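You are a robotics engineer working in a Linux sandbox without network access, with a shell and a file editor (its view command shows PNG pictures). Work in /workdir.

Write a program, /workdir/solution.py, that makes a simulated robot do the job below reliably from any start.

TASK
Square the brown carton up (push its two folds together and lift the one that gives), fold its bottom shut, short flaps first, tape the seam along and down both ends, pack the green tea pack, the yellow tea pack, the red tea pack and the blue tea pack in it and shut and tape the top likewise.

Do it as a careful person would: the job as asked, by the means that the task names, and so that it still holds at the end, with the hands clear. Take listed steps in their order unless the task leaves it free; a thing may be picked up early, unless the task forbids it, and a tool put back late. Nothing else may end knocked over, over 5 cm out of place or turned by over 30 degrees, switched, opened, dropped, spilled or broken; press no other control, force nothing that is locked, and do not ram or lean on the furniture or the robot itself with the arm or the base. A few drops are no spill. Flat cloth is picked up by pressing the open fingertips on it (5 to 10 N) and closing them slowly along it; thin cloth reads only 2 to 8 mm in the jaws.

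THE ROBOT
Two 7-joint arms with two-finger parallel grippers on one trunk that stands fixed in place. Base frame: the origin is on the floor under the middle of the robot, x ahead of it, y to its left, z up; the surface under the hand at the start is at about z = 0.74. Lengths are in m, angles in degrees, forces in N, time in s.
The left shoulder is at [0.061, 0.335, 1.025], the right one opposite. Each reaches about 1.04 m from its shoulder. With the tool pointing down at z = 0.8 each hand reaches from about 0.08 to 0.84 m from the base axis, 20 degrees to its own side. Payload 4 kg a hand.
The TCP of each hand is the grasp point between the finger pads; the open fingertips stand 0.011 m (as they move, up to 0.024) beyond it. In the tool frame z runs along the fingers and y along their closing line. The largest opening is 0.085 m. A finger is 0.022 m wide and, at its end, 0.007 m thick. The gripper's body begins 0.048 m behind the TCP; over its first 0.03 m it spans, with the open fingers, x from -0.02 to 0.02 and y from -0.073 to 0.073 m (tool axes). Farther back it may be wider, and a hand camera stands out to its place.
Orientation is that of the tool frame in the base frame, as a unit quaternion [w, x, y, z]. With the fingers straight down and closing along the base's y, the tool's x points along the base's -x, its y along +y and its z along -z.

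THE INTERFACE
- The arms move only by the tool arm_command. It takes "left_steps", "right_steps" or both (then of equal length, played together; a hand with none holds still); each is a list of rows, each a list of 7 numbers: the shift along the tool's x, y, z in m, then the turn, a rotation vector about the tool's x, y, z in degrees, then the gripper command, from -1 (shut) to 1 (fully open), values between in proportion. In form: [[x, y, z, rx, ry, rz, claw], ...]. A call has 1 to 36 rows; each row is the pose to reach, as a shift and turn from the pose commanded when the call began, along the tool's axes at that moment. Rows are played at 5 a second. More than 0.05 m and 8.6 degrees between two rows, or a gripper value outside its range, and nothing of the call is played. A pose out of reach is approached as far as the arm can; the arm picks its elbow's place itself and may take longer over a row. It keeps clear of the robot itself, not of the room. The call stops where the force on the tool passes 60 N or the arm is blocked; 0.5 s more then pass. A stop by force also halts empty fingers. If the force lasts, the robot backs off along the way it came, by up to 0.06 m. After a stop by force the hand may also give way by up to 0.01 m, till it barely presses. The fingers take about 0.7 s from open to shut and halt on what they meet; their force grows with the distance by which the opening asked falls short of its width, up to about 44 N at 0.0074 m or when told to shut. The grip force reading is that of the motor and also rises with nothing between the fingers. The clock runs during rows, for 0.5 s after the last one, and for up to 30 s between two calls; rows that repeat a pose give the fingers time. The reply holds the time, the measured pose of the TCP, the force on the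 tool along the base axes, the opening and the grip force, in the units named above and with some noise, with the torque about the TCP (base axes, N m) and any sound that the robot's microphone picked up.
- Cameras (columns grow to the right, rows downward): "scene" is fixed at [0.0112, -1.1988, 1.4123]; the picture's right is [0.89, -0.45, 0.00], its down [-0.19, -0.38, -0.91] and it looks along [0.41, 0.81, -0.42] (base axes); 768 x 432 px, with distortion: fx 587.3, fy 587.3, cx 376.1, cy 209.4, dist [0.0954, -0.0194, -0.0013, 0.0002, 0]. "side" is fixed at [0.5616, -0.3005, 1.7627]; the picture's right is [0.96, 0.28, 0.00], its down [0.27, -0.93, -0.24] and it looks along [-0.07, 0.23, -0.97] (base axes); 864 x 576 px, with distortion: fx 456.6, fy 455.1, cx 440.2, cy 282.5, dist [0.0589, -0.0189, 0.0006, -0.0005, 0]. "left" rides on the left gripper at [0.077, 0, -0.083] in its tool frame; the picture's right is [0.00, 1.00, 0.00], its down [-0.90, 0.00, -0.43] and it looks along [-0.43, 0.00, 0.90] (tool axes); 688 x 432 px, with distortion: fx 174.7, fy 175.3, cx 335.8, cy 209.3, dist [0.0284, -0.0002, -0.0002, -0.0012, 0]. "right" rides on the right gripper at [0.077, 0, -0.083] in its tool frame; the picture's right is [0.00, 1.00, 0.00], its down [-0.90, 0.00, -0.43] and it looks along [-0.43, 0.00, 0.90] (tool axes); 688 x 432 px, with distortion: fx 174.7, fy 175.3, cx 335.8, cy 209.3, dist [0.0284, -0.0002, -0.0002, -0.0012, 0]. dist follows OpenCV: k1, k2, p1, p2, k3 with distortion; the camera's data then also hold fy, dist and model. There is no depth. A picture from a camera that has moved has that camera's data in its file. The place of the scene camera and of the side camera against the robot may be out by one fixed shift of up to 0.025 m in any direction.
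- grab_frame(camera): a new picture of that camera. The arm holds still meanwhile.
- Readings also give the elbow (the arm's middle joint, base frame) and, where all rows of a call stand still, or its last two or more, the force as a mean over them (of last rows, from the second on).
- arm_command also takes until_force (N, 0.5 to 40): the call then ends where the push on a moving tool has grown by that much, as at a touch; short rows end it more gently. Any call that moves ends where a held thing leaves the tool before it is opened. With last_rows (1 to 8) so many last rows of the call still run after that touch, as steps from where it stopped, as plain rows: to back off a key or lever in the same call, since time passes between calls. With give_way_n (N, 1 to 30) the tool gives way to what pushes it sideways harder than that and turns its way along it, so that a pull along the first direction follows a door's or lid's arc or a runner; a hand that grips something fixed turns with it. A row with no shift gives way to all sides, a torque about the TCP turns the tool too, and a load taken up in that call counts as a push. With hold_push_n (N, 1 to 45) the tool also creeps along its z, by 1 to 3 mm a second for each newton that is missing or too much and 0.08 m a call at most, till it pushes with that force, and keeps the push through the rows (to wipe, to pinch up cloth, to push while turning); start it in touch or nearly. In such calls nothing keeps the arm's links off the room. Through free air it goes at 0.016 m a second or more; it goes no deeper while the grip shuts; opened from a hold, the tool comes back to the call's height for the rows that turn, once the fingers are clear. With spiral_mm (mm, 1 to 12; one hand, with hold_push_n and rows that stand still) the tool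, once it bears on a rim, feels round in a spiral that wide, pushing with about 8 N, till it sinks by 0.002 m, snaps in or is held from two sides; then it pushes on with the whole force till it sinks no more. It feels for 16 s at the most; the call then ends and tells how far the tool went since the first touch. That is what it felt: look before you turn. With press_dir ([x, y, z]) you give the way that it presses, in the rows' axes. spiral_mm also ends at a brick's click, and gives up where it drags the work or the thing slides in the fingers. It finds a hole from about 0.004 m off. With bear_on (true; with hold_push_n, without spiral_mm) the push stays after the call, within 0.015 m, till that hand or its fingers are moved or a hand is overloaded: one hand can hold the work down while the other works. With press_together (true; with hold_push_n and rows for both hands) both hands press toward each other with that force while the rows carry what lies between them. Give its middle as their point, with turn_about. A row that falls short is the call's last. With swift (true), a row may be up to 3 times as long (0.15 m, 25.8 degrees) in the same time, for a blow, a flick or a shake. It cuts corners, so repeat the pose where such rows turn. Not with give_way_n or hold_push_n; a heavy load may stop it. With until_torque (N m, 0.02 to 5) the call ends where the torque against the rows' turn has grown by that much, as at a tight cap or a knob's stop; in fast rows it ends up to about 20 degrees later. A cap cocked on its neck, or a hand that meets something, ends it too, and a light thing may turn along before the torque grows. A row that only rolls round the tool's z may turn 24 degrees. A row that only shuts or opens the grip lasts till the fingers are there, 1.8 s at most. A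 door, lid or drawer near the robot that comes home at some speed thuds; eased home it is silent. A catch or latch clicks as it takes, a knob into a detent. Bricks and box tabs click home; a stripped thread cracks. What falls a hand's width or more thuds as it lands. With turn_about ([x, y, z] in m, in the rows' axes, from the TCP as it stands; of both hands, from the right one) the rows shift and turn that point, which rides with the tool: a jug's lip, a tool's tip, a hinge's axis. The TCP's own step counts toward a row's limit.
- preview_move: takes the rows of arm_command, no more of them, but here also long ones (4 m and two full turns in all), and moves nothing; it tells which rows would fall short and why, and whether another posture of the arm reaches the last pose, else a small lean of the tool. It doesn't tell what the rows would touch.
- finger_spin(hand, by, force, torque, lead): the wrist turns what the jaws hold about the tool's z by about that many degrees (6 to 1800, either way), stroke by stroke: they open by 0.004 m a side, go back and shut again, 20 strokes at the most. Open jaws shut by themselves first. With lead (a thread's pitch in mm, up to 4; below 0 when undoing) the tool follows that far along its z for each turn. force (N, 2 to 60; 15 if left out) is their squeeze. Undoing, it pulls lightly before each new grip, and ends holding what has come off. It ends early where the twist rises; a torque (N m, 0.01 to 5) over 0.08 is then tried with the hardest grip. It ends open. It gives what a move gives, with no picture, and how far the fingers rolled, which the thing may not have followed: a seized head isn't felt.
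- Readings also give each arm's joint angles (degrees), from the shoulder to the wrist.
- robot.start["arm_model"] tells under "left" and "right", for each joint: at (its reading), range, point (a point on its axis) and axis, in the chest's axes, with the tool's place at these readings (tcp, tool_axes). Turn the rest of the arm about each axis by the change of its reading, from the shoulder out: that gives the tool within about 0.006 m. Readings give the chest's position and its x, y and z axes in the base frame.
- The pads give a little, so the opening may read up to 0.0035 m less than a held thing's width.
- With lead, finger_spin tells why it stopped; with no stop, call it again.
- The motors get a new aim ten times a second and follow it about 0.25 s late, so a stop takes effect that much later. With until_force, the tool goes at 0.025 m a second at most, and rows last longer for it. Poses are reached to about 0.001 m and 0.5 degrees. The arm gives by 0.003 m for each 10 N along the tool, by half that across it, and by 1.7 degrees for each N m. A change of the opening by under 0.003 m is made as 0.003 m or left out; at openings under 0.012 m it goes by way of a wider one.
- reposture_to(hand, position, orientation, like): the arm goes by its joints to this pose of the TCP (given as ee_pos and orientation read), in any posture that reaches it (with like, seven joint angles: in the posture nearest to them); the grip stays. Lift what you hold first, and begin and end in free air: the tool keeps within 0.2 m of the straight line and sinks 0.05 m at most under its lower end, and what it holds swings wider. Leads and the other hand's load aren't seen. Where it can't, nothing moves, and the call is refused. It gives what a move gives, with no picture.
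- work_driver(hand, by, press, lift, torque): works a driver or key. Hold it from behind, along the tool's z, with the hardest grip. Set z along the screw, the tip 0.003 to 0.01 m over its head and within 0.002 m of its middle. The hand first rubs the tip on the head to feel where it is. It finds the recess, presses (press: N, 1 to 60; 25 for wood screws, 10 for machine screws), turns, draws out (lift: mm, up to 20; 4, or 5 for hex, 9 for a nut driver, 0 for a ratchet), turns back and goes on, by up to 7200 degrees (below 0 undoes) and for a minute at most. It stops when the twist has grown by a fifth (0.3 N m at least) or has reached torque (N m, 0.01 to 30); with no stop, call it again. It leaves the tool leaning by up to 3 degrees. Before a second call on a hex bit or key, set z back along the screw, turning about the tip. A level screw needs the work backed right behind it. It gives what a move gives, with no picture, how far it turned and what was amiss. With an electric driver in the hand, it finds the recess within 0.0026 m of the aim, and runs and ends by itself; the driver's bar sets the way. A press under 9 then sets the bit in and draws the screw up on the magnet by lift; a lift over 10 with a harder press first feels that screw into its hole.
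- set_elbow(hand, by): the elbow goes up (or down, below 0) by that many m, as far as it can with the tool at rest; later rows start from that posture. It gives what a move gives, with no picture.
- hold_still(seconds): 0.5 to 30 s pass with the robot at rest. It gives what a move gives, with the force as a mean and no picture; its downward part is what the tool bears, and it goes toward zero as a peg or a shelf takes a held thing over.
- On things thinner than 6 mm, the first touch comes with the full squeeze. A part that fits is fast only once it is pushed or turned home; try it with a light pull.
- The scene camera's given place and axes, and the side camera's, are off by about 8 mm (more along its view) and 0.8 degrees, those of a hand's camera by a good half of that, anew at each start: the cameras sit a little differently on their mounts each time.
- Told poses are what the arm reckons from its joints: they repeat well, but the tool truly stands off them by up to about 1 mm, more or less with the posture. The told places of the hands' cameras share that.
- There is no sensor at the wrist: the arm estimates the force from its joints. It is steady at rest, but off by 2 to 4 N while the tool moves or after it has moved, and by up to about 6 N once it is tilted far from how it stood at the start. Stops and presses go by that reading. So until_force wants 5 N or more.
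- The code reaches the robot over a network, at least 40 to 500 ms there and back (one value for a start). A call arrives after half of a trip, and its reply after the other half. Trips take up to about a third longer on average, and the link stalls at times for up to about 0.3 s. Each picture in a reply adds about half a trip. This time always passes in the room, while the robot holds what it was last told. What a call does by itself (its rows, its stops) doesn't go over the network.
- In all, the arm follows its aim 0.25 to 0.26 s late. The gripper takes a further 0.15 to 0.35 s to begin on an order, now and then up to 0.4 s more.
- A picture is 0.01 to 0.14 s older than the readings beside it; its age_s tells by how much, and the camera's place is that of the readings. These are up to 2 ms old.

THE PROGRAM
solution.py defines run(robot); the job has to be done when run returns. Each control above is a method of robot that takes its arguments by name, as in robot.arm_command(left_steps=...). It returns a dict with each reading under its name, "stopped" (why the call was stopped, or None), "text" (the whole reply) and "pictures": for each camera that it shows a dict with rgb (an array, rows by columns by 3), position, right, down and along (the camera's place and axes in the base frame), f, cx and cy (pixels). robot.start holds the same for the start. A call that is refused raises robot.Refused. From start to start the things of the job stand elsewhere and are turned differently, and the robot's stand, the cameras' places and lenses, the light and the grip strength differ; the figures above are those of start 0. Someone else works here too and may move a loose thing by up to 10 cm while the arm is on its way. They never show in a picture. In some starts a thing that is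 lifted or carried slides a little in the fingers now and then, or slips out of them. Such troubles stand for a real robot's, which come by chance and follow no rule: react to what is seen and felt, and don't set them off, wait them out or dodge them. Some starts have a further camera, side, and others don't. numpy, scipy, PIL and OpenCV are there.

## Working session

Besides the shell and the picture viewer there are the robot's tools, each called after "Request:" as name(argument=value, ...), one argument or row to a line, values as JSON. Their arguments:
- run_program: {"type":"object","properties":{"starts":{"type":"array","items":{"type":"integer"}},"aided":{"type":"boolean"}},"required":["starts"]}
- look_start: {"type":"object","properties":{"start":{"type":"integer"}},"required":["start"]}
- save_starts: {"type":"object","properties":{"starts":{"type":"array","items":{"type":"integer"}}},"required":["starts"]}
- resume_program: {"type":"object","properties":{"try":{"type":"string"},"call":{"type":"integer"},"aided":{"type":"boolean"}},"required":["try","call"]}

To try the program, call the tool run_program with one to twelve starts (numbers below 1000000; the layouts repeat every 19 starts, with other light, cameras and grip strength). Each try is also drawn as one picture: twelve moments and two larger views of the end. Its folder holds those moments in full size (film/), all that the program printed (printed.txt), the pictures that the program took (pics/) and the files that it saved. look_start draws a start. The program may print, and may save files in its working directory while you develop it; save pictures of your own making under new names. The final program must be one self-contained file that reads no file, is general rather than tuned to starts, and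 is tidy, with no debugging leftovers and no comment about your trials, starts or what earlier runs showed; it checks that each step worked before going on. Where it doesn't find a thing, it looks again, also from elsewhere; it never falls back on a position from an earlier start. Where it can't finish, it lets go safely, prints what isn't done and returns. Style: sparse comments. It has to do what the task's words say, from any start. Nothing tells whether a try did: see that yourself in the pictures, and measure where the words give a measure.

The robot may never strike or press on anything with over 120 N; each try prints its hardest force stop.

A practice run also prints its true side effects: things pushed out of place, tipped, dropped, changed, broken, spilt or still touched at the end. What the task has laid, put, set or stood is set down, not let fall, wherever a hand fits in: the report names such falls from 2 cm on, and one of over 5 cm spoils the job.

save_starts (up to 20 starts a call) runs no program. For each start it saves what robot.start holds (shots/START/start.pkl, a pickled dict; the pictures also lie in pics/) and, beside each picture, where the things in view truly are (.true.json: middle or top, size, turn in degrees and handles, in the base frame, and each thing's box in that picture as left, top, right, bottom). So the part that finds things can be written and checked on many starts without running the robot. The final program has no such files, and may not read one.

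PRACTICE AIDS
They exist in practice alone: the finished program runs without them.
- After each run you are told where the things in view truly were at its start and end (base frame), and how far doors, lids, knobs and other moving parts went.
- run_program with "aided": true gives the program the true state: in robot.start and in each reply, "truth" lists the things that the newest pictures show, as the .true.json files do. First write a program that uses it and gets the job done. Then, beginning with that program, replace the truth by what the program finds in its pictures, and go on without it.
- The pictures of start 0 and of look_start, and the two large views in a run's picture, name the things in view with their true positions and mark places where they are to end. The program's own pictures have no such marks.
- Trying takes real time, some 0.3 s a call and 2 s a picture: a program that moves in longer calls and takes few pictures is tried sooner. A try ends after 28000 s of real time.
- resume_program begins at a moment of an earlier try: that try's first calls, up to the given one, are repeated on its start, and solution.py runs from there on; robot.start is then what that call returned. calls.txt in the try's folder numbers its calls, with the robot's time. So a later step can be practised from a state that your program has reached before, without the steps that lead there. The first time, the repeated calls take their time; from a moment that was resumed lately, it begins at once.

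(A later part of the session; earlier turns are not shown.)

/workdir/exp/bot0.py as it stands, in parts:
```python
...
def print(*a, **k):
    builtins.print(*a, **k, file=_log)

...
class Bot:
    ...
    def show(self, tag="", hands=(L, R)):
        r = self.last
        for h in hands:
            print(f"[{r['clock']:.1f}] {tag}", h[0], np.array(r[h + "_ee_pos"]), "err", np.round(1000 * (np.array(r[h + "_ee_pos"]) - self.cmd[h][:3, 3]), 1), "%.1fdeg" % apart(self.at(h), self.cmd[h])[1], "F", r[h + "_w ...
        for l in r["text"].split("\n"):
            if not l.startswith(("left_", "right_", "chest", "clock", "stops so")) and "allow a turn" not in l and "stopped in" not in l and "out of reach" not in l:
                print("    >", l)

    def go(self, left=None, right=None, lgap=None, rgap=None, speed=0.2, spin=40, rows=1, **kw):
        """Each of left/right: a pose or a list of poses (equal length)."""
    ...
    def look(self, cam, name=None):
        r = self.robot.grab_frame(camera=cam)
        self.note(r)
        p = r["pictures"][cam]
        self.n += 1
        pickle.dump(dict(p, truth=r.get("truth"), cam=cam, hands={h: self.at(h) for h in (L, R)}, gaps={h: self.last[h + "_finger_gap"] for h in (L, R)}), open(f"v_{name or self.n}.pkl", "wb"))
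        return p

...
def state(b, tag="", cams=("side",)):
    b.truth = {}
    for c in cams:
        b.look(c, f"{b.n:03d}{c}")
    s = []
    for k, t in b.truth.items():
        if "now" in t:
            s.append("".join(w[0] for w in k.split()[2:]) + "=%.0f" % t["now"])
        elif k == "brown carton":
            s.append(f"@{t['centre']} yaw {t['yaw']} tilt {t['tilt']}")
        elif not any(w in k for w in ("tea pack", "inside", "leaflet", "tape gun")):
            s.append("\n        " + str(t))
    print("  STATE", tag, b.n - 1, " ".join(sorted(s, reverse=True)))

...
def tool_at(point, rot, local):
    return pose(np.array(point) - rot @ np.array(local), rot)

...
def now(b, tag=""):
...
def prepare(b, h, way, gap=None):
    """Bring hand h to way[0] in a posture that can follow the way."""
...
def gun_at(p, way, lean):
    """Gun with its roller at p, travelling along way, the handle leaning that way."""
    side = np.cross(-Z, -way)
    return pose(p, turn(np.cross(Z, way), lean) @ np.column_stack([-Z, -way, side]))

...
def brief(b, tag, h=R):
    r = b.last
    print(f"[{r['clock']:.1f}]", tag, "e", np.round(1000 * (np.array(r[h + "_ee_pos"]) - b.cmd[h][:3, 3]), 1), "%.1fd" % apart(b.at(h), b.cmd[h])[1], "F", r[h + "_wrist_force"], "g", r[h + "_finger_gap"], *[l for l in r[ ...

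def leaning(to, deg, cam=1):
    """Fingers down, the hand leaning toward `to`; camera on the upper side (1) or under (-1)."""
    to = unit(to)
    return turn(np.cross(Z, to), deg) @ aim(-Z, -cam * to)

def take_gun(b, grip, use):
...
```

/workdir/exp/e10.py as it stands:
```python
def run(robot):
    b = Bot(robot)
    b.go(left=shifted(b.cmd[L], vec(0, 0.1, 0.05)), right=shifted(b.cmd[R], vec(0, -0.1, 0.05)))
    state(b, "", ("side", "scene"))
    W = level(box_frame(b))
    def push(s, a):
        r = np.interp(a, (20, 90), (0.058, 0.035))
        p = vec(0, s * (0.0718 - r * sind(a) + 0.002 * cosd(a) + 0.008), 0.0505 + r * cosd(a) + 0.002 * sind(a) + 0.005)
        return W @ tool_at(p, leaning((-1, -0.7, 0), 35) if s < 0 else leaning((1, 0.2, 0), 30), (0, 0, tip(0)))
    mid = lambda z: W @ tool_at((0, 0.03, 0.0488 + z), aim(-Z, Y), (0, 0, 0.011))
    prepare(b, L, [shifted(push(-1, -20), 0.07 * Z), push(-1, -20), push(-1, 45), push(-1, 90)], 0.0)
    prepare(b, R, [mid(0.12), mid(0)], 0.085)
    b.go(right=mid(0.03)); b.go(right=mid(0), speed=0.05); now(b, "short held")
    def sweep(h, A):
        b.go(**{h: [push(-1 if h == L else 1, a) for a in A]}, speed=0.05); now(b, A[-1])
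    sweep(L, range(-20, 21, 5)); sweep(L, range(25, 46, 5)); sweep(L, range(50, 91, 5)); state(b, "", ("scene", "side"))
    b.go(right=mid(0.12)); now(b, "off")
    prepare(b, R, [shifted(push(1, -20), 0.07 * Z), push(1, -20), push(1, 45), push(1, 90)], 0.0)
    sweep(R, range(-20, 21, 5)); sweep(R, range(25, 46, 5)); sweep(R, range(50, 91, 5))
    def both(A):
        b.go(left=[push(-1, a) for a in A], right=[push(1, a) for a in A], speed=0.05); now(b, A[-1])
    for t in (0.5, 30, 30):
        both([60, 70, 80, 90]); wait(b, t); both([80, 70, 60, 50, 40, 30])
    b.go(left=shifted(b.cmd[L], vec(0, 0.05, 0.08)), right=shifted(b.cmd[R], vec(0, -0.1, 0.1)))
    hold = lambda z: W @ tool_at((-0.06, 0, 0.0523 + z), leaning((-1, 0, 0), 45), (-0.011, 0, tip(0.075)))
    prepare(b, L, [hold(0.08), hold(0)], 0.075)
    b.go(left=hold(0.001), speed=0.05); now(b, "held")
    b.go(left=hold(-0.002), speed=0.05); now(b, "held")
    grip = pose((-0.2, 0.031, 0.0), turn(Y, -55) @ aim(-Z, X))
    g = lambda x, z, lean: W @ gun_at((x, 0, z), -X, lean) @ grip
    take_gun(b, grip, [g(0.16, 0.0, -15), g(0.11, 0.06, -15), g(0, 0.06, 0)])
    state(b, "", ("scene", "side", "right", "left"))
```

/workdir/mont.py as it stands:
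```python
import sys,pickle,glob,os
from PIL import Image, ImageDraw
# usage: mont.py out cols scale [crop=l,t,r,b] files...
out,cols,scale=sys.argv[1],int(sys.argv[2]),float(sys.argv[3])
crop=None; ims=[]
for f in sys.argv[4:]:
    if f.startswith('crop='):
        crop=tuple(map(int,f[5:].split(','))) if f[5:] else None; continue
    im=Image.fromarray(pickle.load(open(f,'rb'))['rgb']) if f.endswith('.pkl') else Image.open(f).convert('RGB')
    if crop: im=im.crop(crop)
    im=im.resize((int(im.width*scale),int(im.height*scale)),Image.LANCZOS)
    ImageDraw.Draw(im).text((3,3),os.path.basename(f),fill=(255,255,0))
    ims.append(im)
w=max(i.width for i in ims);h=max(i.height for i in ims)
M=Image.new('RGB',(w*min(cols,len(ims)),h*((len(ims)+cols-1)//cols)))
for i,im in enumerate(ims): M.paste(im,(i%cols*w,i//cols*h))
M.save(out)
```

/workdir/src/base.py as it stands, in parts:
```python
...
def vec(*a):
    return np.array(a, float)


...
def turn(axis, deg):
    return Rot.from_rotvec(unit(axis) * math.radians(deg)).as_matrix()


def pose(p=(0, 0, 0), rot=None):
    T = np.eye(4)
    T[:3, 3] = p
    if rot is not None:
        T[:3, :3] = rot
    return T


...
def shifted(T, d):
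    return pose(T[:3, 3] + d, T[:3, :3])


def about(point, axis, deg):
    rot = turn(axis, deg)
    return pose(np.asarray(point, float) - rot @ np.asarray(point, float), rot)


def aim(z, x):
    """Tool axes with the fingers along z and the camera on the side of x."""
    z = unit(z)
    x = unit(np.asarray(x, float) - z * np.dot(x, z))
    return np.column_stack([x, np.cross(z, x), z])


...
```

Request:
resume_program(
  try="012_start18",
  call=65,
  aided=true,
)

```text
start 18: the program crashed; ended at 255 s after 32 calls; force stops 0; side effects: carton front bottom is still touched; picture: runs/019_start18/film.png
truly, at the start (base frame, m): brown carton middle [0.495, -0.165, 0.742], turned -99.0 degrees; tea pack middle [0.347, 0.006, 0.78], turned -178.0 degrees; brown carton inside top [0.451, -0.158, 0.813], turned -99.0 degrees; tea pack middle [0.53, 0.144, 0.78], turned -96.0 degrees; tea pack middle [0.633, 0.176, 0.78], turned -82.0 degrees; tea pack middle [0.605, 0.039, 0.78], turned 132.0 degrees; brown carton left bottom flap middle [0.418, -0.123, 0.748], turned to 0.0 degrees (shut 90.0, open 0.0); brown carton front bottom flap middle [0.409, -0.152, 0.742], turned to 0.0 degrees (shut 90.0, open 0.0); brown carton left wall middle [0.499, -0.135, 0.748], turned to 2.0 degrees (shut 90.0, open 0.0); brown carton back bottom flap middle [0.388, -0.29, 0.751], turned to 0.0 degrees (shut 90.0, open 0.0); brown carton back wall middle [0.473, -0.303, 0.751], turned to 178.0 degrees (shut 90.0, open 0.0); brown carton left top flap middle [0.581, -0.148, 0.748], turned to 0.0 degrees (shut 90.0, open 0.0); brown carton front top flap middle [0.58, -0.179, 0.742], turned to 0.0 degrees (shut 90.0, open 0.0); brown carton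 back top flap middle [0.558, -0.317, 0.751], turned to 0.0 degrees (shut 90.0, open 0.0)
truly, at the end (base frame, m): brown carton middle [0.449, -0.277, 0.861], turned -101.0 degrees; tea pack middle [0.347, 0.006, 0.78], turned -178.0 degrees; brown carton inside top [0.52, -0.29, 0.906], turned -101.0 degrees; tea pack middle [0.53, 0.144, 0.78], turned -96.0 degrees; tea pack middle [0.633, 0.176, 0.78], turned -82.0 degrees; tea pack middle [0.605, 0.039, 0.78], turned 132.0 degrees; brown carton left bottom flap middle [0.531, -0.225, 0.919], turned to 73.2 degrees (shut 90.0, open 0.0); brown carton front bottom flap middle [0.452, -0.277, 0.948], turned to 4.8 degrees (shut 90.0, open 0.0); brown carton left wall middle [0.538, -0.191, 0.861], turned to 88.6 degrees (shut 90.0, open 0.0); brown carton back bottom flap middle [0.59, -0.306, 0.948], turned to -0.1 degrees (shut 90.0, open 0.0); brown carton right bottom flap middle [0.508, -0.358, 0.919], turned to 72.8 degrees (shut 90.0, open 0.0); brown carton back wall middle [0.59, -0.306, 0.862], turned to 91.4 degrees (shut 90.0, open 0.0); brown carton left top flap middle [0.538, -0.191, 0.779], turned to -0.0 degrees (shut 90.0, open 0.0); brown carton front top flap middle [0.45, -0.277, 0.775], turned to 1.5 degrees (shut 90.0, open 0.0); brown carton right wall middle [0.501, -0.392, 0.861], turned to 88.6 degrees (shut 90.0, open 0.0); brown carton back top flap middle [0.589, -0.306, 0.775], turned to 1.1 degrees (shut 90.0, open 0.0)
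truly, parts that move: brown carton left bottom flap turns from 90 (shut) to 0 (open) degrees: 0 at the start, 0 to 89 on the way, 73.2 at the end; brown carton front bottom flap turns from 90 (shut) to 0 (open) degrees: 0 at the start, 0 to 8.3 on the way, 4.8 at the end; brown carton left wall turns from 90 (shut) to 0 (open) degrees: 2 at the start, 2 to 89.7 on the way, 88.6 at the end; brown carton back bottom flap turns from 90 (shut) to 0 (open) degrees: 0 at the start, -0.1 to 0 on the way, -0.1 at the end; brown carton back wall turns from 90 (shut) to 0 (open) degrees: 178 at the start, 90.3 to 178 on the way, 91.4 at the end; brown carton left top flap turns from 90 (shut) to 0 (open) degrees: 0 at the start, 0 to 0 on the way, -0 at the end; brown carton front top flap turns from 90 (shut) to 0 (open) degrees: 0 at the start, -0.1 to 1.5 on the way, 1.5 at the end; brown carton back top flap turns from 90 (shut) to 0 (open) degrees: 0 at the start, 0 to 3.9 on the way, 1.1 at the end
Traceback (most recent call last):
  File "solution.py", line 537, in run
    take_gun(b, grip, [g(0.16, 0.0, -15), g(0.11, 0.06, -15), g(0, 0.06, 0)])
    ~~~~~~~~^^^^^^^^^^^^^^^^^^^^^^^^^^^^^^^^^^^^^^^^^^^^^^^^^^^^^^^^^^^^^^^^^
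  File "solution.py", line 499, in take_gun
    travel(b, right=view_pose(vec(0.5, -0.55, 1.15), vec(0.5, -0.55, 0.7), -X), rgap=0.085); state(b, "", ("right",)); G = gun_frame(b); print(b.truth["tape gun"])
                                                                                                                           ~~~~~~~~~^^^
  File "solution.py", line 477, in gun_frame
    t = b.truth["tape gun"]
        ~~~~~~~^^^^^^^^^^^^
KeyError: 'tape gun'
```

```bash
cd /workdir; ./lg 170 | sed -E 's/ (rw|bw)=[0-9.]+//g; s/ tilt 90//'; python3 mont.py tmp/a.png 2 0.8 $(ls last/v_*.pkl | tail -4); tail -1 last/calls.txt
```

```text
/workdir/runs/019_start18
  STATE  1 rbf=73 lw=90 lbf=73 ftf=1 @[0.404, -0.274, 0.861] yaw -98.0
  box [ 0.475  -0.284   0.8613] x [-0.1359 -0.9907  0.0002] top [-0.0003 -0.0001 -1.    ] fit 0.0007
  prepare left direct margin 34
  prepare right direct margin 39
[150.9] short held rbf=88.8 lw=89.5 lbf=89.0 @[0.404, -0.274, 0.861] yaw -98.0 F [1.0, -3.1, -1.2] [0.7, -0.3, 1
[154.5] 20 rbf=88.7 lw=89.7 lbf=88.7 ftf=1.2 fbf=8.3 btf=3.9 @[0.414, -0.276, 0.861] yaw -98.0 F [-4.2, -3.0, 2.6] [1.7, -0.1, 0.9]
[156.2] 45 rbf=88.7 lw=88.2 lbf=88.8 fbf=5.1 btf=3.4 @[0.436, -0.278, 0.861] yaw -97.0 F [-1.2, -2.5, 0.6] [1.7, -0.1, 0.9]
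[158.6] 90 rbf=88.7 lw=88.0 lbf=88.8 fbf=7.8 btf=3.4 @[0.444, -0.278, 0.861] yaw -98.0 F [-2.6, -2.7, 1.5] [1.5, 0.2, 0.6]
  STATE  3 rbf=89 lw=88 lbf=89 fbf=8 btf=3 @[0.444, -0.278, 0.861] yaw -98.0
[160.3] off rbf=72.8 lw=88.6 lbf=73.3 fbf=1.5 @[0.451, -0.277, 0.861] yaw -100.0 F [-1.0, -3.1, -0.9] [0.8, -0.2, -1.2]
  prepare right direct margin 31
[167.2] 20 rbf=72.8 lw=88.6 lbf=73.2 fbf=1.5 @[0.451, -0.277, 0.861] yaw -100.0 F [-1.4, -2.7, -0.8] [0.5, 0.3, -0.8]
[168.9] 45 rbf=72.8 lw=88.6 lbf=73.2 fbf=1.5 btf=2.0 @[0.451, -0.277, 0.861] yaw -100.0 F [-1.3, -2.7, -0.8] [-0.7, 0.1, -0.6]
[171.3] 90 rbf=72.8 lw=88.6 lbf=73.2 fbf=1.5 btf=2.0 @[0.451, -0.277, 0.861] yaw -100.0 F [-1.4, -2.8, -0.9] [-0.1, 0.3, -1.4]
[173.2] 90 rbf=72.8 lw=88.6 lbf=73.2 fbf=1.5 btf=1.9 @[0.451, -0.277, 0.861] yaw -100.0 F [0.6, -2.8, -0.6] [-0.4, 0.8, -0.7]
[176.2] 30 rbf=72.8 lw=88.6 lbf=73.2 fbf=1.5 btf=1.9 @[0.451, -0.277, 0.861] yaw -100.0 F [0.3, -4.0, 0.8] [-0.9, -0.3, -1.8]
[178.2] 90 rbf=72.8 lw=88.6 lbf=73.2 fbf=1.5 btf=1.9 @[0.451, -0.277, 0.861] yaw -101.0 F [-0.7, -2.4, -0.7] [-1.0, -0.3, -0.9]
[210.7] 30 rbf=72.8 lw=88.6 lbf=73.2 fbf=1.5 btf=1.9 @[0.451, -0.277, 0.861] yaw -101.0 F [-1.2, -3.1, -1.3] [-0.9, 0.3, -2.1]
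[212.5] 90 rbf=72.8 lw=88.6 lbf=73.2 fbf=1.5 btf=1.9 @[0.451, -0.277, 0.861] yaw -101.0 F [-0.2, -3.2, -0.7] [-1.1, 1.0, -1.4]
[245.0] 30 rbf=72.8 lw=88.6 lbf=73.2 fbf=1.5 btf=1.9 @[0.451, -0.277, 0.861] yaw -101.0 F [-0.3, -3.1, -1.1] [-0.1, 0.1, -0.6]
  prepare left direct margin 64
[250.4] held rbf=72.8 lw=88.6 lbf=73.2 fbf=3.2 btf=1.2 @[0.451, -0.277, 0.861] yaw -101.0 F [1.8, 1.6, 19.7] [0.9, 0.7, -1.3]
[251.2] held rbf=72.8 lw=88.6 lbf=73.2 fbf=3.4 btf=1.1 @[0.451, -0.277, 0.861] yaw -101.0 F [1.7, 1.4, 23.3] [0.9, 0.7, -1.3]
  plan right [-74.  12. -42. 103.  -8.  47.  39.] miss 0.0000
  STATE  4 rbf=73 lw=89 lbf=73 ftf=2 fbf=5 btf=1 @[0.449, -0.277, 0.861] yaw -101.0
97 254.5 s grab_frame
```

View /workdir/tmp/a.png

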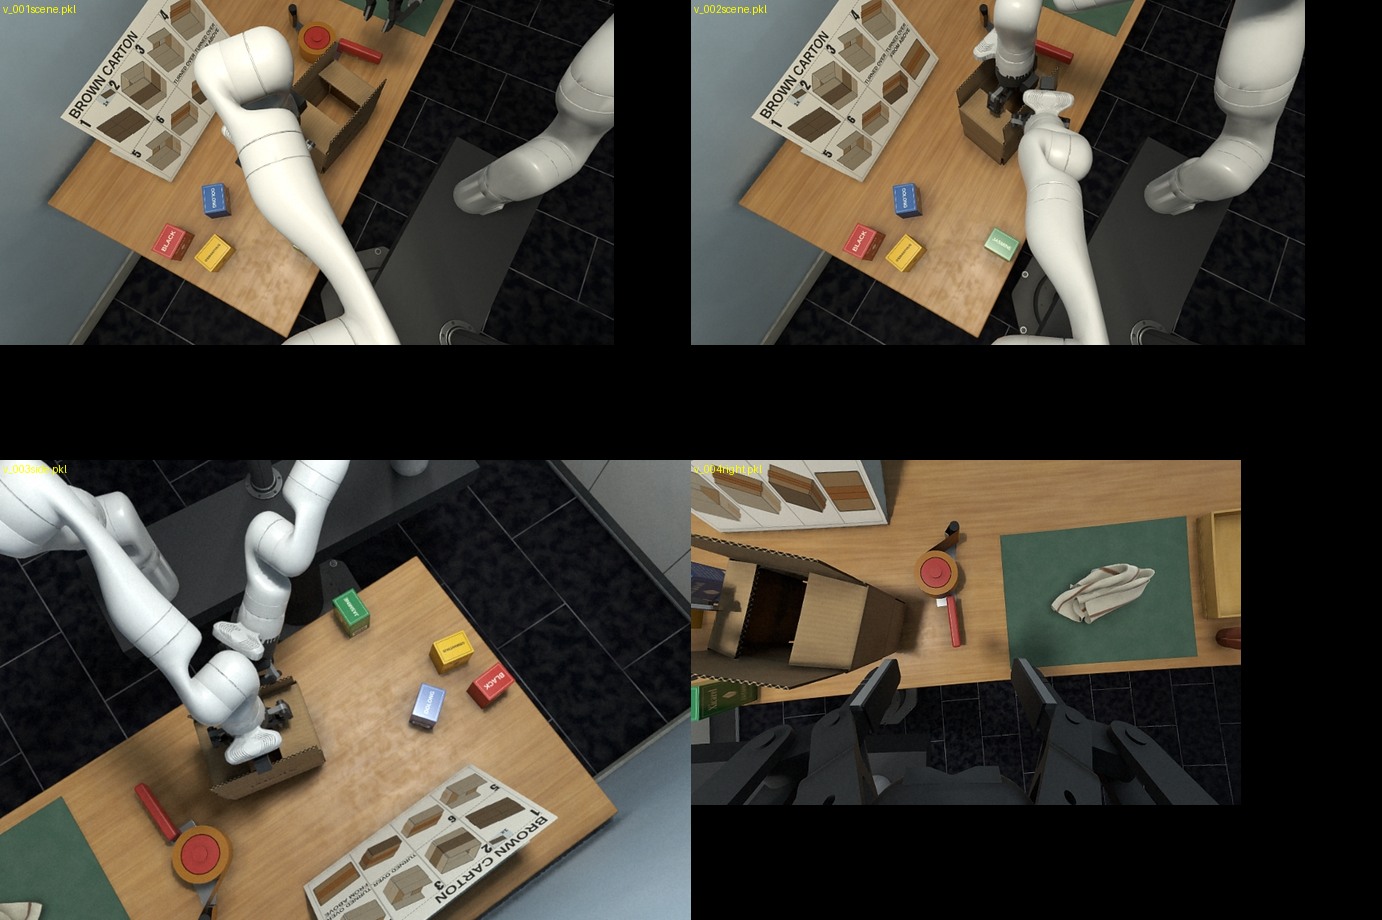

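```bash
cd /workdir
python3 - <<'E'
s=open('/workdir/exp/e10.py').read()
i=s.index("    mid = lambda"); j=s.index("    b.go(left=shifted(b.cmd[L], vec(0, 0.05")
s=s[:i]+'''    mid = lambda z: W @ tool_at((0, 0.03, 0.0488 + z), aim(-Z, Y), (0, 0, 0.011))
    def pinch(a, back=0):
        return W @ about((0, -0.0718, 0.0505), X, -a) @ tool_at((-0.083, -0.0718, 0.0505 + 0.052), leaning(-X, 65), (0, 0, back))
    prepare(b, L, [shifted(pinch(0, 0.07), 0.05 * Z), pinch(0, 0.07), pinch(0), pinch(35), pinch(70)], 0.03)
    prepare(b, R, [mid(0.12), mid(0)], 0.085)
    b.go(right=mid(0.03)); b.go(right=mid(0), speed=0.05); now(b, "short held")
    b.go(left=[pinch(0, 0.07), pinch(0)], speed=0.1); b.go(lgap=0.0); now(b, "pinched")
    for A in (range(2, 13, 2), range(15, 41, 5), range(45, 66, 5)):
        b.go(left=[pinch(a) for a in A]); now(b, A[-1]); b.show("", (L,))
    state(b, "", ("scene", "side"))
    b.go(right=mid(0.12)); now(b, "off")
    def sweep(h, A):
        b.go(**{h: [push(-1 if h == L else 1, a) for a in A]}, speed=0.05); now(b, A[-1])
    prepare(b, R, [shifted(push(1, -20), 0.07 * Z), push(1, -20), push(1, 45), push(1, 90)], 0.0)
    sweep(R, range(-20, 21, 5)); sweep(R, range(25, 46, 5)); sweep(R, range(50, 91, 5))
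    b.go(lgap=0.012); b.go(left=pinch(60, 0.06), speed=0.1); now(b, "out")
    prepare(b, L, [shifted(push(-1, 20), 0.03 * Z), push(-1, 45), push(-1, 90)], 0.0)
    sweep(L, range(20, 91, 5))
    def both(A):
        b.go(left=[push(-1, a) for a in A], right=[push(1, a) for a in A], speed=0.05); now(b, A[-1])
    both([80, 70, 60, 50, 40, 30])
'''+s[j:]
open('/workdir/exp/e10.py','w').write(s)
s=open('/workdir/exp/bot0.py').read()
s=s.replace("    b.truth = {}\n    for c in cams",'    b.truth = {k: t for k, t in b.truth.items() if k == "tape gun"}\n    for c in cams')
open('/workdir/exp/bot0.py','w').write(s)
E
sed -i 's|sed -E "s/ \[rlfb\]\[tb\]f=-?0(\\.\[0-9\])?//g"|sed -E "s/ [rlfb][tb]f=-?[01](\\.[0-9])?\\b//g; s/ (rw\|bw)=[0-9.]+//g; s/ tilt 90//"|' lg; cat lg
./mk exp/e10.py
```

```text
#!/bin/bash
d=$(ls -d /workdir/runs/* | sort -V | tail -1); ln -sfn $d /workdir/last; echo $d; cut -c1-${1:-200} $d/log.txt | sed -E "s/ [rlfb][tb]f=-?[01](\.[0-9])?\b//g; s/ (rw|bw)=[0-9.]+//g; s/ tilt 90//"
```

Request:
resume_program(
  try="012_start18",
  call=65,
  aided=true,
)

```text
start 18: the program crashed; ended at 197 s after 30 calls; force stops 0; side effects: carton back bottom is still touched; carton front bottom is still touched; picture: runs/020_start18/film.png
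truly, at the start (base frame, m): brown carton middle [0.495, -0.165, 0.742], turned -99.0 degrees; tea pack middle [0.347, 0.006, 0.78], turned -178.0 degrees; brown carton inside top [0.451, -0.158, 0.813], turned -99.0 degrees; tea pack middle [0.53, 0.144, 0.78], turned -96.0 degrees; tea pack middle [0.633, 0.176, 0.78], turned -82.0 degrees; tea pack middle [0.605, 0.039, 0.78], turned 132.0 degrees; brown carton left bottom flap middle [0.418, -0.123, 0.748], turned to 0.0 degrees (shut 90.0, open 0.0); brown carton front bottom flap middle [0.409, -0.152, 0.742], turned to 0.0 degrees (shut 90.0, open 0.0); brown carton left wall middle [0.499, -0.135, 0.748], turned to 2.0 degrees (shut 90.0, open 0.0); brown carton back bottom flap middle [0.388, -0.29, 0.751], turned to 0.0 degrees (shut 90.0, open 0.0); brown carton back wall middle [0.473, -0.303, 0.751], turned to 178.0 degrees (shut 90.0, open 0.0); brown carton left top flap middle [0.581, -0.148, 0.748], turned to 0.0 degrees (shut 90.0, open 0.0); brown carton front top flap middle [0.58, -0.179, 0.742], turned to 0.0 degrees (shut 90.0, open 0.0); brown carton back top flap middle [0.558, -0.317, 0.751], turned to 0.0 degrees (shut 90.0, open 0.0)
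truly, at the end (base frame, m): brown carton middle [0.411, -0.282, 0.861], turned -99.0 degrees; tea pack middle [0.347, 0.006, 0.78], turned -178.0 degrees; brown carton inside top [0.482, -0.293, 0.906], turned -99.0 degrees; tea pack middle [0.53, 0.144, 0.78], turned -96.0 degrees; tea pack middle [0.633, 0.176, 0.78], turned -82.0 degrees; tea pack middle [0.605, 0.039, 0.78], turned 132.0 degrees; brown carton left bottom flap middle [0.494, -0.226, 0.909], turned to 89.3 degrees (shut 90.0, open 0.0); brown carton front bottom flap middle [0.444, -0.287, 0.924], turned to 71.2 degrees (shut 90.0, open 0.0); brown carton back bottom flap middle [0.519, -0.294, 0.919], turned to 78.9 degrees (shut 90.0, open 0.0); brown carton left wall middle [0.498, -0.19, 0.861], turned to 92.0 degrees (shut 90.0, open 0.0); brown carton back wall middle [0.553, -0.3, 0.861], turned to 88.0 degrees (shut 90.0, open 0.0); brown carton right bottom flap middle [0.47, -0.356, 0.909], turned to 89.1 degrees (shut 90.0, open 0.0); brown carton left top flap middle [0.499, -0.19, 0.779], turned to -0.0 degrees (shut 90.0, open 0.0); brown carton right wall middle [0.466, -0.391, 0.861], turned to 92.0 degrees (shut 90.0, open 0.0); brown carton front top flap middle [0.411, -0.282, 0.775], turned to 0.2 degrees (shut 90.0, open 0.0); brown carton back top flap middle [0.552, -0.299, 0.775], turned to 2.1 degrees (shut 90.0, open 0.0)
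truly, parts that move: brown carton left bottom flap turns from 90 (shut) to 0 (open) degrees: 0 at the start, 0 to 89.5 on the way, 89.3 at the end; brown carton front bottom flap turns from 90 (shut) to 0 (open) degrees: 0 at the start, -0.1 to 71.2 on the way, 71.2 at the end; brown carton left wall turns from 90 (shut) to 0 (open) degrees: 2 at the start, 2 to 92.6 on the way, 92 at the end; brown carton back bottom flap turns from 90 (shut) to 0 (open) degrees: 0 at the start, 0 to 82.7 on the way, 78.9 at the end; brown carton back wall turns from 90 (shut) to 0 (open) degrees: 178 at the start, 87.4 to 178 on the way, 88 at the end; brown carton left top flap turns from 90 (shut) to 0 (open) degrees: 0 at the start, 0 to 0 on the way, -0 at the end; brown carton front top flap turns from 90 (shut) to 0 (open) degrees: 0 at the start, 0 to 3.5 on the way, 0.2 at the end; brown carton back top flap turns from 90 (shut) to 0 (open) degrees: 0 at the start, -0.3 to 3.1 on the way, 2.1 at the end
Traceback (most recent call last):
  File "solution.py", line 544, in run
    take_gun(b, grip, [g(0.16, 0.0, -15), g(0.11, 0.06, -15), g(0, 0.06, 0)])
    ~~~~~~~~^^^^^^^^^^^^^^^^^^^^^^^^^^^^^^^^^^^^^^^^^^^^^^^^^^^^^^^^^^^^^^^^^
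  File "solution.py", line 499, in take_gun
    travel(b, right=view_pose(vec(0.5, -0.55, 1.15), vec(0.5, -0.55, 0.7), -X), rgap=0.085); state(b, "", ("right",)); G = gun_frame(b); print(b.truth["tape gun"])
                                                                                                                           ~~~~~~~~~^^^
  File "solution.py", line 477, in gun_frame
    t = b.truth["tape gun"]
        ~~~~~~~^^^^^^^^^^^^
KeyError: 'tape gun'
```

```bash
cd /workdir; ./lg 190; python3 mont.py tmp/a.png 2 0.8 $(ls last/v_*.pkl | tail -4); tail -1 last/calls.txt
```

```text
/workdir/runs/020_start18
  STATE  1 rbf=73 lw=90 lbf=73 @[0.404, -0.274, 0.861] yaw -98.0
  box [ 0.475  -0.284   0.8613] x [-0.1359 -0.9907  0.0002] top [-0.0003 -0.0001 -1.    ] fit 0.0007
  prepare left direct margin 34
  prepare right direct margin 39
[151.3] short held rbf=89.2 lw=89.5 lbf=89.4 @[0.403, -0.274, 0.861] yaw -98.0 F [-0.5, -5.0, 0.9] [0.6, -1.1, 0.8]
[155.5] pinched rbf=88.7 lw=89.4 lbf=88.8 @[0.404, -0.274, 0.861] yaw -98.0 F [0.6, -3.7, 0.6] [0.0, -1.0, 1.3]
[157.5] 12 rbf=89.2 lw=89.4 lbf=89.4 fbf=11.1 @[0.404, -0.274, 0.862] yaw -98.0 F [0.4, -3.3, 2.0] [0.1, -0.9, 1.3]
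[157.5]  l [ 0.4258 -0.1934  0.9637] err [-0.1  0.1  1. ] 0.5deg F [0.4, -3.3, 2.0] T [-0.48, -0.15, -0.66] gap 0.0036 28.0 q [ -3.  62. -63.  94. -26.  23.  86.]
[159.3] 40 rbf=89.1 lw=89.3 lbf=89.3 fbf=39.2 @[0.404, -0.275, 0.861] yaw -97.0 F [0.7, -4.5, 5.0] [0.1, -0.7, 0.7]
[159.3]  l [ 0.4481 -0.1968  0.9531] err [-0.2 -0.2  1.4] 0.4deg F [0.7, -4.5, 5.0] T [0.36, -0.46, -0.61] gap 0.0036 27.5 q [  2.  67. -53.  78. -33.  47.  67.]
[161.1] 65 rbf=89.1 lw=89.1 lbf=89.3 fbf=64.6 @[0.404, -0.275, 0.861] yaw -97.0 F [1.5, -3.7, 5.9] [-0.2, -0.6, 0.9]
[161.1]  l [ 0.462  -0.1978  0.9349] err [0.2 0.6 1.1] 0.2deg F [1.5, -3.7, 5.9] T [0.19, -0.38, -0.64] gap 0.0036 27.2 q [  6.  76. -49.  65. -37.  62.  49.]
  STATE  3 rbf=89 lw=89 lbf=89 fbf=65 @[0.404, -0.275, 0.861] yaw -97.0
[162.8] off rbf=87.5 lw=89.1 lbf=88.3 fbf=64.7 @[0.404, -0.275, 0.861] yaw -97.0 F [1.8, -3.9, 5.7] [0.6, -1.1, -2.5]
  prepare right direct margin 31
[169.8] 20 rbf=87.7 lw=89.5 lbf=88.2 ftf=3.3 fbf=65.2 bbf=13.1 @[0.4, -0.274, 0.861] yaw -98.0 F [-2.0, -1.8, 6.3] [3.7, -1.2, 0.5]
[171.4] 45 rbf=87.8 lw=89.5 lbf=88.1 ftf=3.5 fbf=65.2 bbf=32.9 @[0.4, -0.274, 0.861] yaw -98.0 F [-1.7, -2.2, 6.1] [3.4, -0.4, 4.7]
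[173.8] 90 rbf=89.1 lw=89.1 lbf=88.9 fbf=64.8 btf=2.2 bbf=80.3 @[0.404, -0.275, 0.861] yaw -98.0 F [2.0, -4.4, 6.0] [-3.5, 1.6, 9.2]
[176.7] out rbf=89.5 lw=87.2 lbf=88.7 fbf=36.9 btf=2.5 bbf=81.8 @[0.408, -0.263, 0.861] yaw -101.0 F [0.9, -4.5, 1.3] [-0.3, 3.5, 7.0]
  prepare left direct margin 58
[183.8] 90 rbf=89.1 lw=92.6 lbf=89.5 fbf=70.5 btf=2.9 bbf=82.7 @[0.403, -0.283, 0.861] yaw -98.0 F [2.3, -3.8, 10.2] [-2.7, 1.7, 6.2]
[186.4] 30 rbf=88.1 lw=92.4 lbf=88.5 fbf=34.1 bbf=47.8 @[0.41, -0.282, 0.861] yaw -99.0 F [1.8, -1.7, -0.4] [-1.3, 0.8, -1.7]
  prepare left direct margin 63
[193.2] held rbf=89.0 lw=92.2 lbf=89.3 fbf=66.7 btf=2.1 bbf=76.1 @[0.411, -0.282, 0.861] yaw -99.0 F [0.3, -4.2, 12.2] [-0.4, -1.5, -1.3]
[194.1] held rbf=89.1 lw=92.2 lbf=89.3 fbf=69.7 btf=2.1 bbf=77.7 @[0.411, -0.282, 0.861] yaw -99.0 F [-0.1, -3.9, 14.2] [-0.4, -1.5, -1.3]
  plan right [-75.  12. -43. 103.  -8.  47.  38.] miss 0.0000
  STATE  4 rbf=89 lw=92 lbf=89 fbf=71 btf=2 bbf=79 @[0.411, -0.282, 0.861] yaw -99.0
95 197.3 s grab_frame
```

```bash
cd /workdir
sed -i 's/state(b, "", ("right",)); G = gun_frame(b); print/G = gun_frame(b); print/' exp/bot0.py
cat > exp/e11.py <<'E'

def run(robot):
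    b = Bot(robot)
    b.truth["tape gun"] = {'centre': [0.602, -0.511, 0.769], 'yaw': 7.0}
    W = pose((0.482, -0.2908, 0.8613), turn(Z, -99))
    b.go(left=shifted(b.cmd[L], -0.018 * Z), speed=0.03); now(b, "held")
    grip = pose((-0.2, 0.031, 0.0), turn(Y, -55) @ aim(-Z, X))
    g = lambda x, z, lean: W @ gun_at((x, 0, z), -X, lean) @ grip
    take_gun(b, grip, [g(0.16, 0.06, -15), g(0.16, 0.0, -15), g(0.11, 0.06, -15), g(0, 0.06, 0)])
    state(b, "", ("scene", "side", "right", "left"))
E
./mk exp/e11.py
```

```text
(no output)
```

Request:
resume_program(
  try="020_start18",
  call=95,
  aided=true,
)

```text
start 18: the program ran to its end; ended at 221 s after 12 calls; force stops 0; side effects: carton back bottom is still touched; carton front bottom is still touched; tape gun is still touched; picture: runs/021_start18/film.png
truly, at the start (base frame, m): brown carton middle [0.495, -0.165, 0.742], turned -99.0 degrees; tea pack middle [0.347, 0.006, 0.78], turned -178.0 degrees; brown carton inside top [0.451, -0.158, 0.813], turned -99.0 degrees; tea pack middle [0.53, 0.144, 0.78], turned -96.0 degrees; tea pack middle [0.633, 0.176, 0.78], turned -82.0 degrees; tea pack middle [0.605, 0.039, 0.78], turned 132.0 degrees; brown carton left bottom flap middle [0.418, -0.123, 0.748], turned to 0.0 degrees (shut 90.0, open 0.0); brown carton front bottom flap middle [0.409, -0.152, 0.742], turned to 0.0 degrees (shut 90.0, open 0.0); brown carton left wall middle [0.499, -0.135, 0.748], turned to 2.0 degrees (shut 90.0, open 0.0); brown carton back bottom flap middle [0.388, -0.29, 0.751], turned to 0.0 degrees (shut 90.0, open 0.0); brown carton back wall middle [0.473, -0.303, 0.751], turned to 178.0 degrees (shut 90.0, open 0.0); brown carton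 left top flap middle [0.581, -0.148, 0.748], turned to 0.0 degrees (shut 90.0, open 0.0); brown carton front top flap middle [0.58, -0.179, 0.742], turned to 0.0 degrees (shut 90.0, open 0.0); brown carton back top flap middle [0.558, -0.317, 0.751], turned to 0.0 degrees (shut 90.0, open 0.0)
truly, at the end (base frame, m): brown carton middle [0.411, -0.282, 0.861], turned -99.0 degrees; tea pack middle [0.347, 0.006, 0.78], turned -178.0 degrees; brown carton inside top [0.482, -0.293, 0.906], turned -99.0 degrees; tea pack middle [0.53, 0.144, 0.78], turned -96.0 degrees; tea pack middle [0.633, 0.176, 0.78], turned -82.0 degrees; tea pack middle [0.605, 0.039, 0.78], turned 132.0 degrees; brown carton left bottom flap middle [0.494, -0.226, 0.908], turned to 90.0 degrees (shut 90.0, open 0.0); brown carton front bottom flap middle [0.447, -0.287, 0.912], turned to 90.3 degrees (shut 90.0, open 0.0); brown carton back bottom flap middle [0.519, -0.294, 0.912], turned to 90.3 degrees (shut 90.0, open 0.0); brown carton left wall middle [0.499, -0.19, 0.861], turned to 92.0 degrees (shut 90.0, open 0.0); red tape gun middle [0.444, -0.531, 1.04], turned 83.0 degrees; brown carton back wall middle [0.554, -0.3, 0.861], turned to 88.0 degrees (shut 90.0, open 0.0); brown carton right bottom flap middle [0.471, -0.356, 0.908], turned to 90.0 degrees (shut 90.0, open 0.0); brown carton left top flap middle [0.499, -0.19, 0.779], turned to -0.0 degrees (shut 90.0, open 0.0); brown carton right wall middle [0.466, -0.391, 0.861], turned to 92.0 degrees (shut 90.0, open 0.0); brown carton front top flap middle [0.411, -0.282, 0.775], turned to -0.1 degrees (shut 90.0, open 0.0)
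truly, parts that move: brown carton left bottom flap turns from 90 (shut) to 0 (open) degrees: 0 at the start, 0 to 90 on the way, 90 at the end; brown carton front bottom flap turns from 90 (shut) to 0 (open) degrees: 0 at the start, -0.1 to 90.3 on the way, 90.3 at the end; brown carton left wall turns from 90 (shut) to 0 (open) degrees: 2 at the start, 2 to 92.6 on the way, 92 at the end; brown carton back bottom flap turns from 90 (shut) to 0 (open) degrees: 0 at the start, 0 to 90.3 on the way, 90.3 at the end; brown carton back wall turns from 90 (shut) to 0 (open) degrees: 178 at the start, 87.4 to 178 on the way, 88 at the end; brown carton left top flap turns from 90 (shut) to 0 (open) degrees: 0 at the start, 0 to 0 on the way, -0 at the end; brown carton front top flap turns from 90 (shut) to 0 (open) degrees: 0 at the start, -0.1 to 3.5 on the way, -0.1 at the end; brown carton back top flap turns from 90 (shut) to 0 (open) degrees: 0 at the start, -0.3 to 3.1 on the way, 2.4 at the end
```

```bash
cd /workdir; ./lg 190; python3 mont.py tmp/a.png 2 0.8 $(ls last/v_*.pkl | tail -4); tail -1 last/calls.txt
```

```text
/workdir/runs/021_start18
[199.4] held rbf=90.0 lw=92.0 lbf=90.0 fbf=90.3 btf=2.4 bbf=90.3 @[0.411, -0.282, 0.861] yaw -99.0 F [0.6, -4.8, 21.5] [1.1, -1.3, -0.7]
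  plan right [-73.  12. -41. 103.  -9.  47.  39.] miss 0.0000
{'centre': [0.602, -0.511, 0.769], 'yaw': 7.0}
  prepare right direct margin -1
  reposture right 12 [-102.   75. -111.  125.   89.   47.  -29.]
[207.1] repost r [ 0.4885 -0.543   1.0095] err [-0.2  0.   0.3] 0.2deg F [-1.1, -1.2, -2.3] T [0.09, -0.36, 0.09] gap 0.0848 0.0 q [-102.   73. -109.  125.   88.   45.  -29.]
[219.9] up r [ 0.4443 -0.5297  1.1065] err [ 0.1 -0.2  0. ] 0.2deg F [0.4, -0.4, -6.0] T [0.01, -0.28, 0.1] gap 0.03 28.5 q [ -85.   73. -139.  105.   71.   95.  132.]
  STATE  3 rbf=90 lw=92 lbf=90 fbf=90 bbf=90 @[0.411, -0.282, 0.861] yaw -99.0
107 220.7 s grab_frame
```

View /workdir/tmp/a.png

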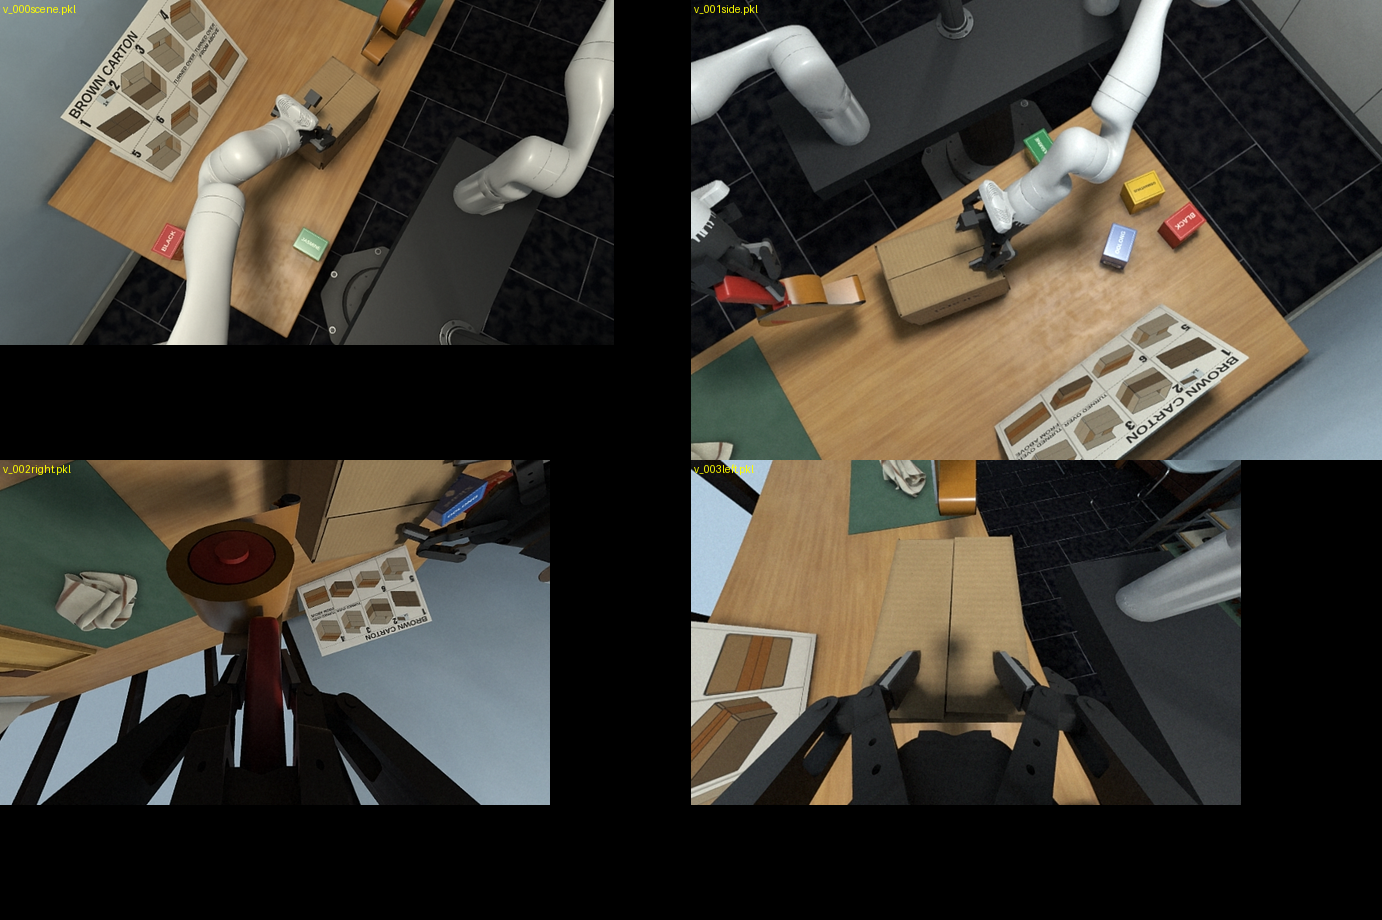

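```bash
cd /workdir && cat > exp/e12.py <<'E'

def run(robot):
    b = Bot(robot)
    b.cmd[L] = shifted(b.cmd[L], -0.01 * Z)
    W = pose((0.4825, -0.2908, 0.8613), turn(Z, -99))
    grip = pose((-0.2, 0.031, 0.0), turn(Y, -55) @ aim(-Z, X))
    g = lambda x, z, lean: W @ gun_at((x, -0.003, z), -X, lean) @ grip
    def at(x, z, lean, tag=None):
        b.go(right=g(x, z, lean), speed=0.04, spin=20)
        brief(b, f"{x} {z} {lean}")
        if tag:
            b.look("left", tag + "l"); b.look("right", tag + "r")
    at(0.13, 0.005, -15); at(0.118, 0.005, -15); at(0.112, 0.005, -15); at(0.106, 0.005, -15); at(0.100, 0.005, -15, "a")
    at(0.100, 0.02, -15); at(0.100, 0.045, -15, "b"); at(0.1, 0.056, -15); at(0.092, 0.061, -15); at(0.08, 0.061, -15); at(0.05, 0.061, -15, "c"); at(0.02, 0.061, -15, "d")
    now(b)
    at(0.02, 0.085, -15, "e")
    b.look("side", "f"); b.look("scene", "g"); print([t["name"] for t in b.last["truth"] if "carton" not in t["name"]])
E
./mk exp/e12.py
```

```text
(no output)
```

Request:
resume_program(
  try="021_start18",
  call=107,
  aided=true,
)

```text
start 18: the program ran to its end; ended at 239 s after 25 calls; force stops 0; side effects: carton back bottom is still touched; carton front bottom is still touched; tape gun is still touched; picture: runs/022_start18/film.png
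truly, at the start (base frame, m): brown carton middle [0.495, -0.165, 0.742], turned -99.0 degrees; tea pack middle [0.347, 0.006, 0.78], turned -178.0 degrees; brown carton inside top [0.451, -0.158, 0.813], turned -99.0 degrees; tea pack middle [0.53, 0.144, 0.78], turned -96.0 degrees; tea pack middle [0.633, 0.176, 0.78], turned -82.0 degrees; tea pack middle [0.605, 0.039, 0.78], turned 132.0 degrees; brown carton left bottom flap middle [0.418, -0.123, 0.748], turned to 0.0 degrees (shut 90.0, open 0.0); brown carton front bottom flap middle [0.409, -0.152, 0.742], turned to 0.0 degrees (shut 90.0, open 0.0); brown carton left wall middle [0.499, -0.135, 0.748], turned to 2.0 degrees (shut 90.0, open 0.0); brown carton back bottom flap middle [0.388, -0.29, 0.751], turned to 0.0 degrees (shut 90.0, open 0.0); brown carton back wall middle [0.473, -0.303, 0.751], turned to 178.0 degrees (shut 90.0, open 0.0); brown carton left top flap middle [0.581, -0.148, 0.748], turned to 0.0 degrees (shut 90.0, open 0.0); brown carton front top flap middle [0.58, -0.179, 0.742], turned to 0.0 degrees (shut 90.0, open 0.0); brown carton back top flap middle [0.558, -0.317, 0.751], turned to 0.0 degrees (shut 90.0, open 0.0)
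truly, at the end (base frame, m): brown carton middle [0.403, -0.258, 0.861], turned -108.0 degrees; tea pack middle [0.347, 0.006, 0.78], turned -178.0 degrees; brown carton inside top [0.471, -0.28, 0.906], turned -108.0 degrees; tea pack middle [0.53, 0.144, 0.78], turned -96.0 degrees; tea pack middle [0.633, 0.176, 0.78], turned -82.0 degrees; tea pack middle [0.605, 0.039, 0.78], turned 132.0 degrees; brown carton left bottom flap middle [0.494, -0.215, 0.908], turned to 90.0 degrees (shut 90.0, open 0.0); brown carton back bottom flap middle [0.507, -0.286, 0.912], turned to 90.3 degrees (shut 90.0, open 0.0); brown carton front bottom flap middle [0.437, -0.269, 0.912], turned to 90.3 degrees (shut 90.0, open 0.0); brown carton left wall middle [0.504, -0.181, 0.861], turned to 92.1 degrees (shut 90.0, open 0.0); red tape gun middle [0.439, -0.385, 1.06], turned 134.0 degrees; brown carton back wall middle [0.541, -0.297, 0.861], turned to 87.9 degrees (shut 90.0, open 0.0); brown carton right bottom flap middle [0.45, -0.34, 0.908], turned to 90.0 degrees (shut 90.0, open 0.0); brown carton left top flap middle [0.504, -0.181, 0.779], turned to -0.0 degrees (shut 90.0, open 0.0); brown carton right wall middle [0.44, -0.374, 0.861], turned to 92.1 degrees (shut 90.0, open 0.0); brown carton back top flap middle [0.539, -0.296, 0.775], turned to 3.6 degrees (shut 90.0, open 0.0)
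truly, parts that move: brown carton left bottom flap turns from 90 (shut) to 0 (open) degrees: 0 at the start, 0 to 90 on the way, 90 at the end; brown carton front bottom flap turns from 90 (shut) to 0 (open) degrees: 0 at the start, 0 to 90.3 on the way, 90.3 at the end; brown carton left wall turns from 90 (shut) to 0 (open) degrees: 2 at the start, 2 to 92.2 on the way, 92.1 at the end; brown carton back bottom flap turns from 90 (shut) to 0 (open) degrees: 0 at the start, 0 to 90.3 on the way, 90.3 at the end; brown carton back wall turns from 90 (shut) to 0 (open) degrees: 178 at the start, 87.8 to 178 on the way, 87.9 at the end; brown carton left top flap turns from 90 (shut) to 0 (open) degrees: 0 at the start, 0 to 0 on the way, -0 at the end; brown carton front top flap turns from 90 (shut) to 0 (open) degrees: 0 at the start, -0.7 to 0.2 on the way, -0.3 at the end; brown carton back top flap turns from 90 (shut) to 0 (open) degrees: 0 at the start, 0 to 4.1 on the way, 3.6 at the end
```

```bash
cd /workdir; ./lg 190; python3 mont.py tmp/a.png 3 1.5 crop=230,0,530,200 last/v_[abcde]r.pkl last/v_el.pkl crop=150,230,450,430 last/v_f.pkl crop=280,0,580,200 last/v_g.pkl; tail -1 last/calls.txt
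```

```text
/workdir/runs/022_start18
[222.8] 0.13 0.005 -15 e [-0.4 -0.1  0.1] 0.1d F [1.5, -1.2, -5.4] g 0.0292
[223.9] 0.118 0.005 -15 e [-0.4  0.2  0.5] 0.2d F [2.4, -1.6, -6.1] g 0.0292
[224.7] 0.112 0.005 -15 e [-0.4 -1.5  1. ] 1.4d F [2.0, -5.0, -5.5] g 0.0292
[225.5] 0.106 0.005 -15 e [-0.5 -2.3  0.8] 1.5d F [2.9, -5.6, -5.0] g 0.0292
[226.4] 0.1 0.005 -15 e [-0.8 -3.2  0.6] 2.2d F [3.0, -6.7, -5.6] g 0.0288
[227.9] 0.1 0.02 -15 e [-1.  -2.8 -0.1] 2.2d F [2.5, -5.7, -6.1] g 0.0292 heard: rip
[229.3] 0.1 0.045 -15 e [-0.8 -2.3  0.2] 2.1d F [0.4, -5.6, -6.2] g 0.0292 heard: rip
[230.8] 0.1 0.056 -15 e [-1.2 -2.3 -0.5] 2.1d F [1.1, -5.8, -6.5] g 0.0292
[232.3] 0.092 0.061 -15 e [-1.  -4.   0.1] 3.1d F [1.2, -8.6, -6.6] g 0.0283
[233.4] 0.08 0.061 -15 e [-1.1 -6.8  0.6] 4.7d F [0.3, -14.3, -4.4] g 0.0275
[234.8] 0.05 0.061 -15 e [-0.7 -7.7  0.4] 5.1d F [0.7, -14.3, -3.5] g 0.0367
[236.7] 0.02 0.061 -15 e [-1.4 -4.5 -0.2] 3.7d F [0.3, -9.8, -5.3] g 0.0384
[236.7]  rbf=90.0 lw=92.2 lbf=90.0 fbf=90.3 bbf=90.3 @[0.404, -0.259, 0.861] yaw -108.0 F [1.7, 0.9, 21.8] [0.3, -9.8, -5.3]
[238.4] 0.02 0.085 -15 e [-0.2 -0.   0.7] 0.3d F [2.3, 0.5, -5.4] g 0.0221 heard: snap
['tea pack', 'tea pack', 'tea pack', 'tea pack', 'red tape gun']
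132 239.2 s grab_frame
```

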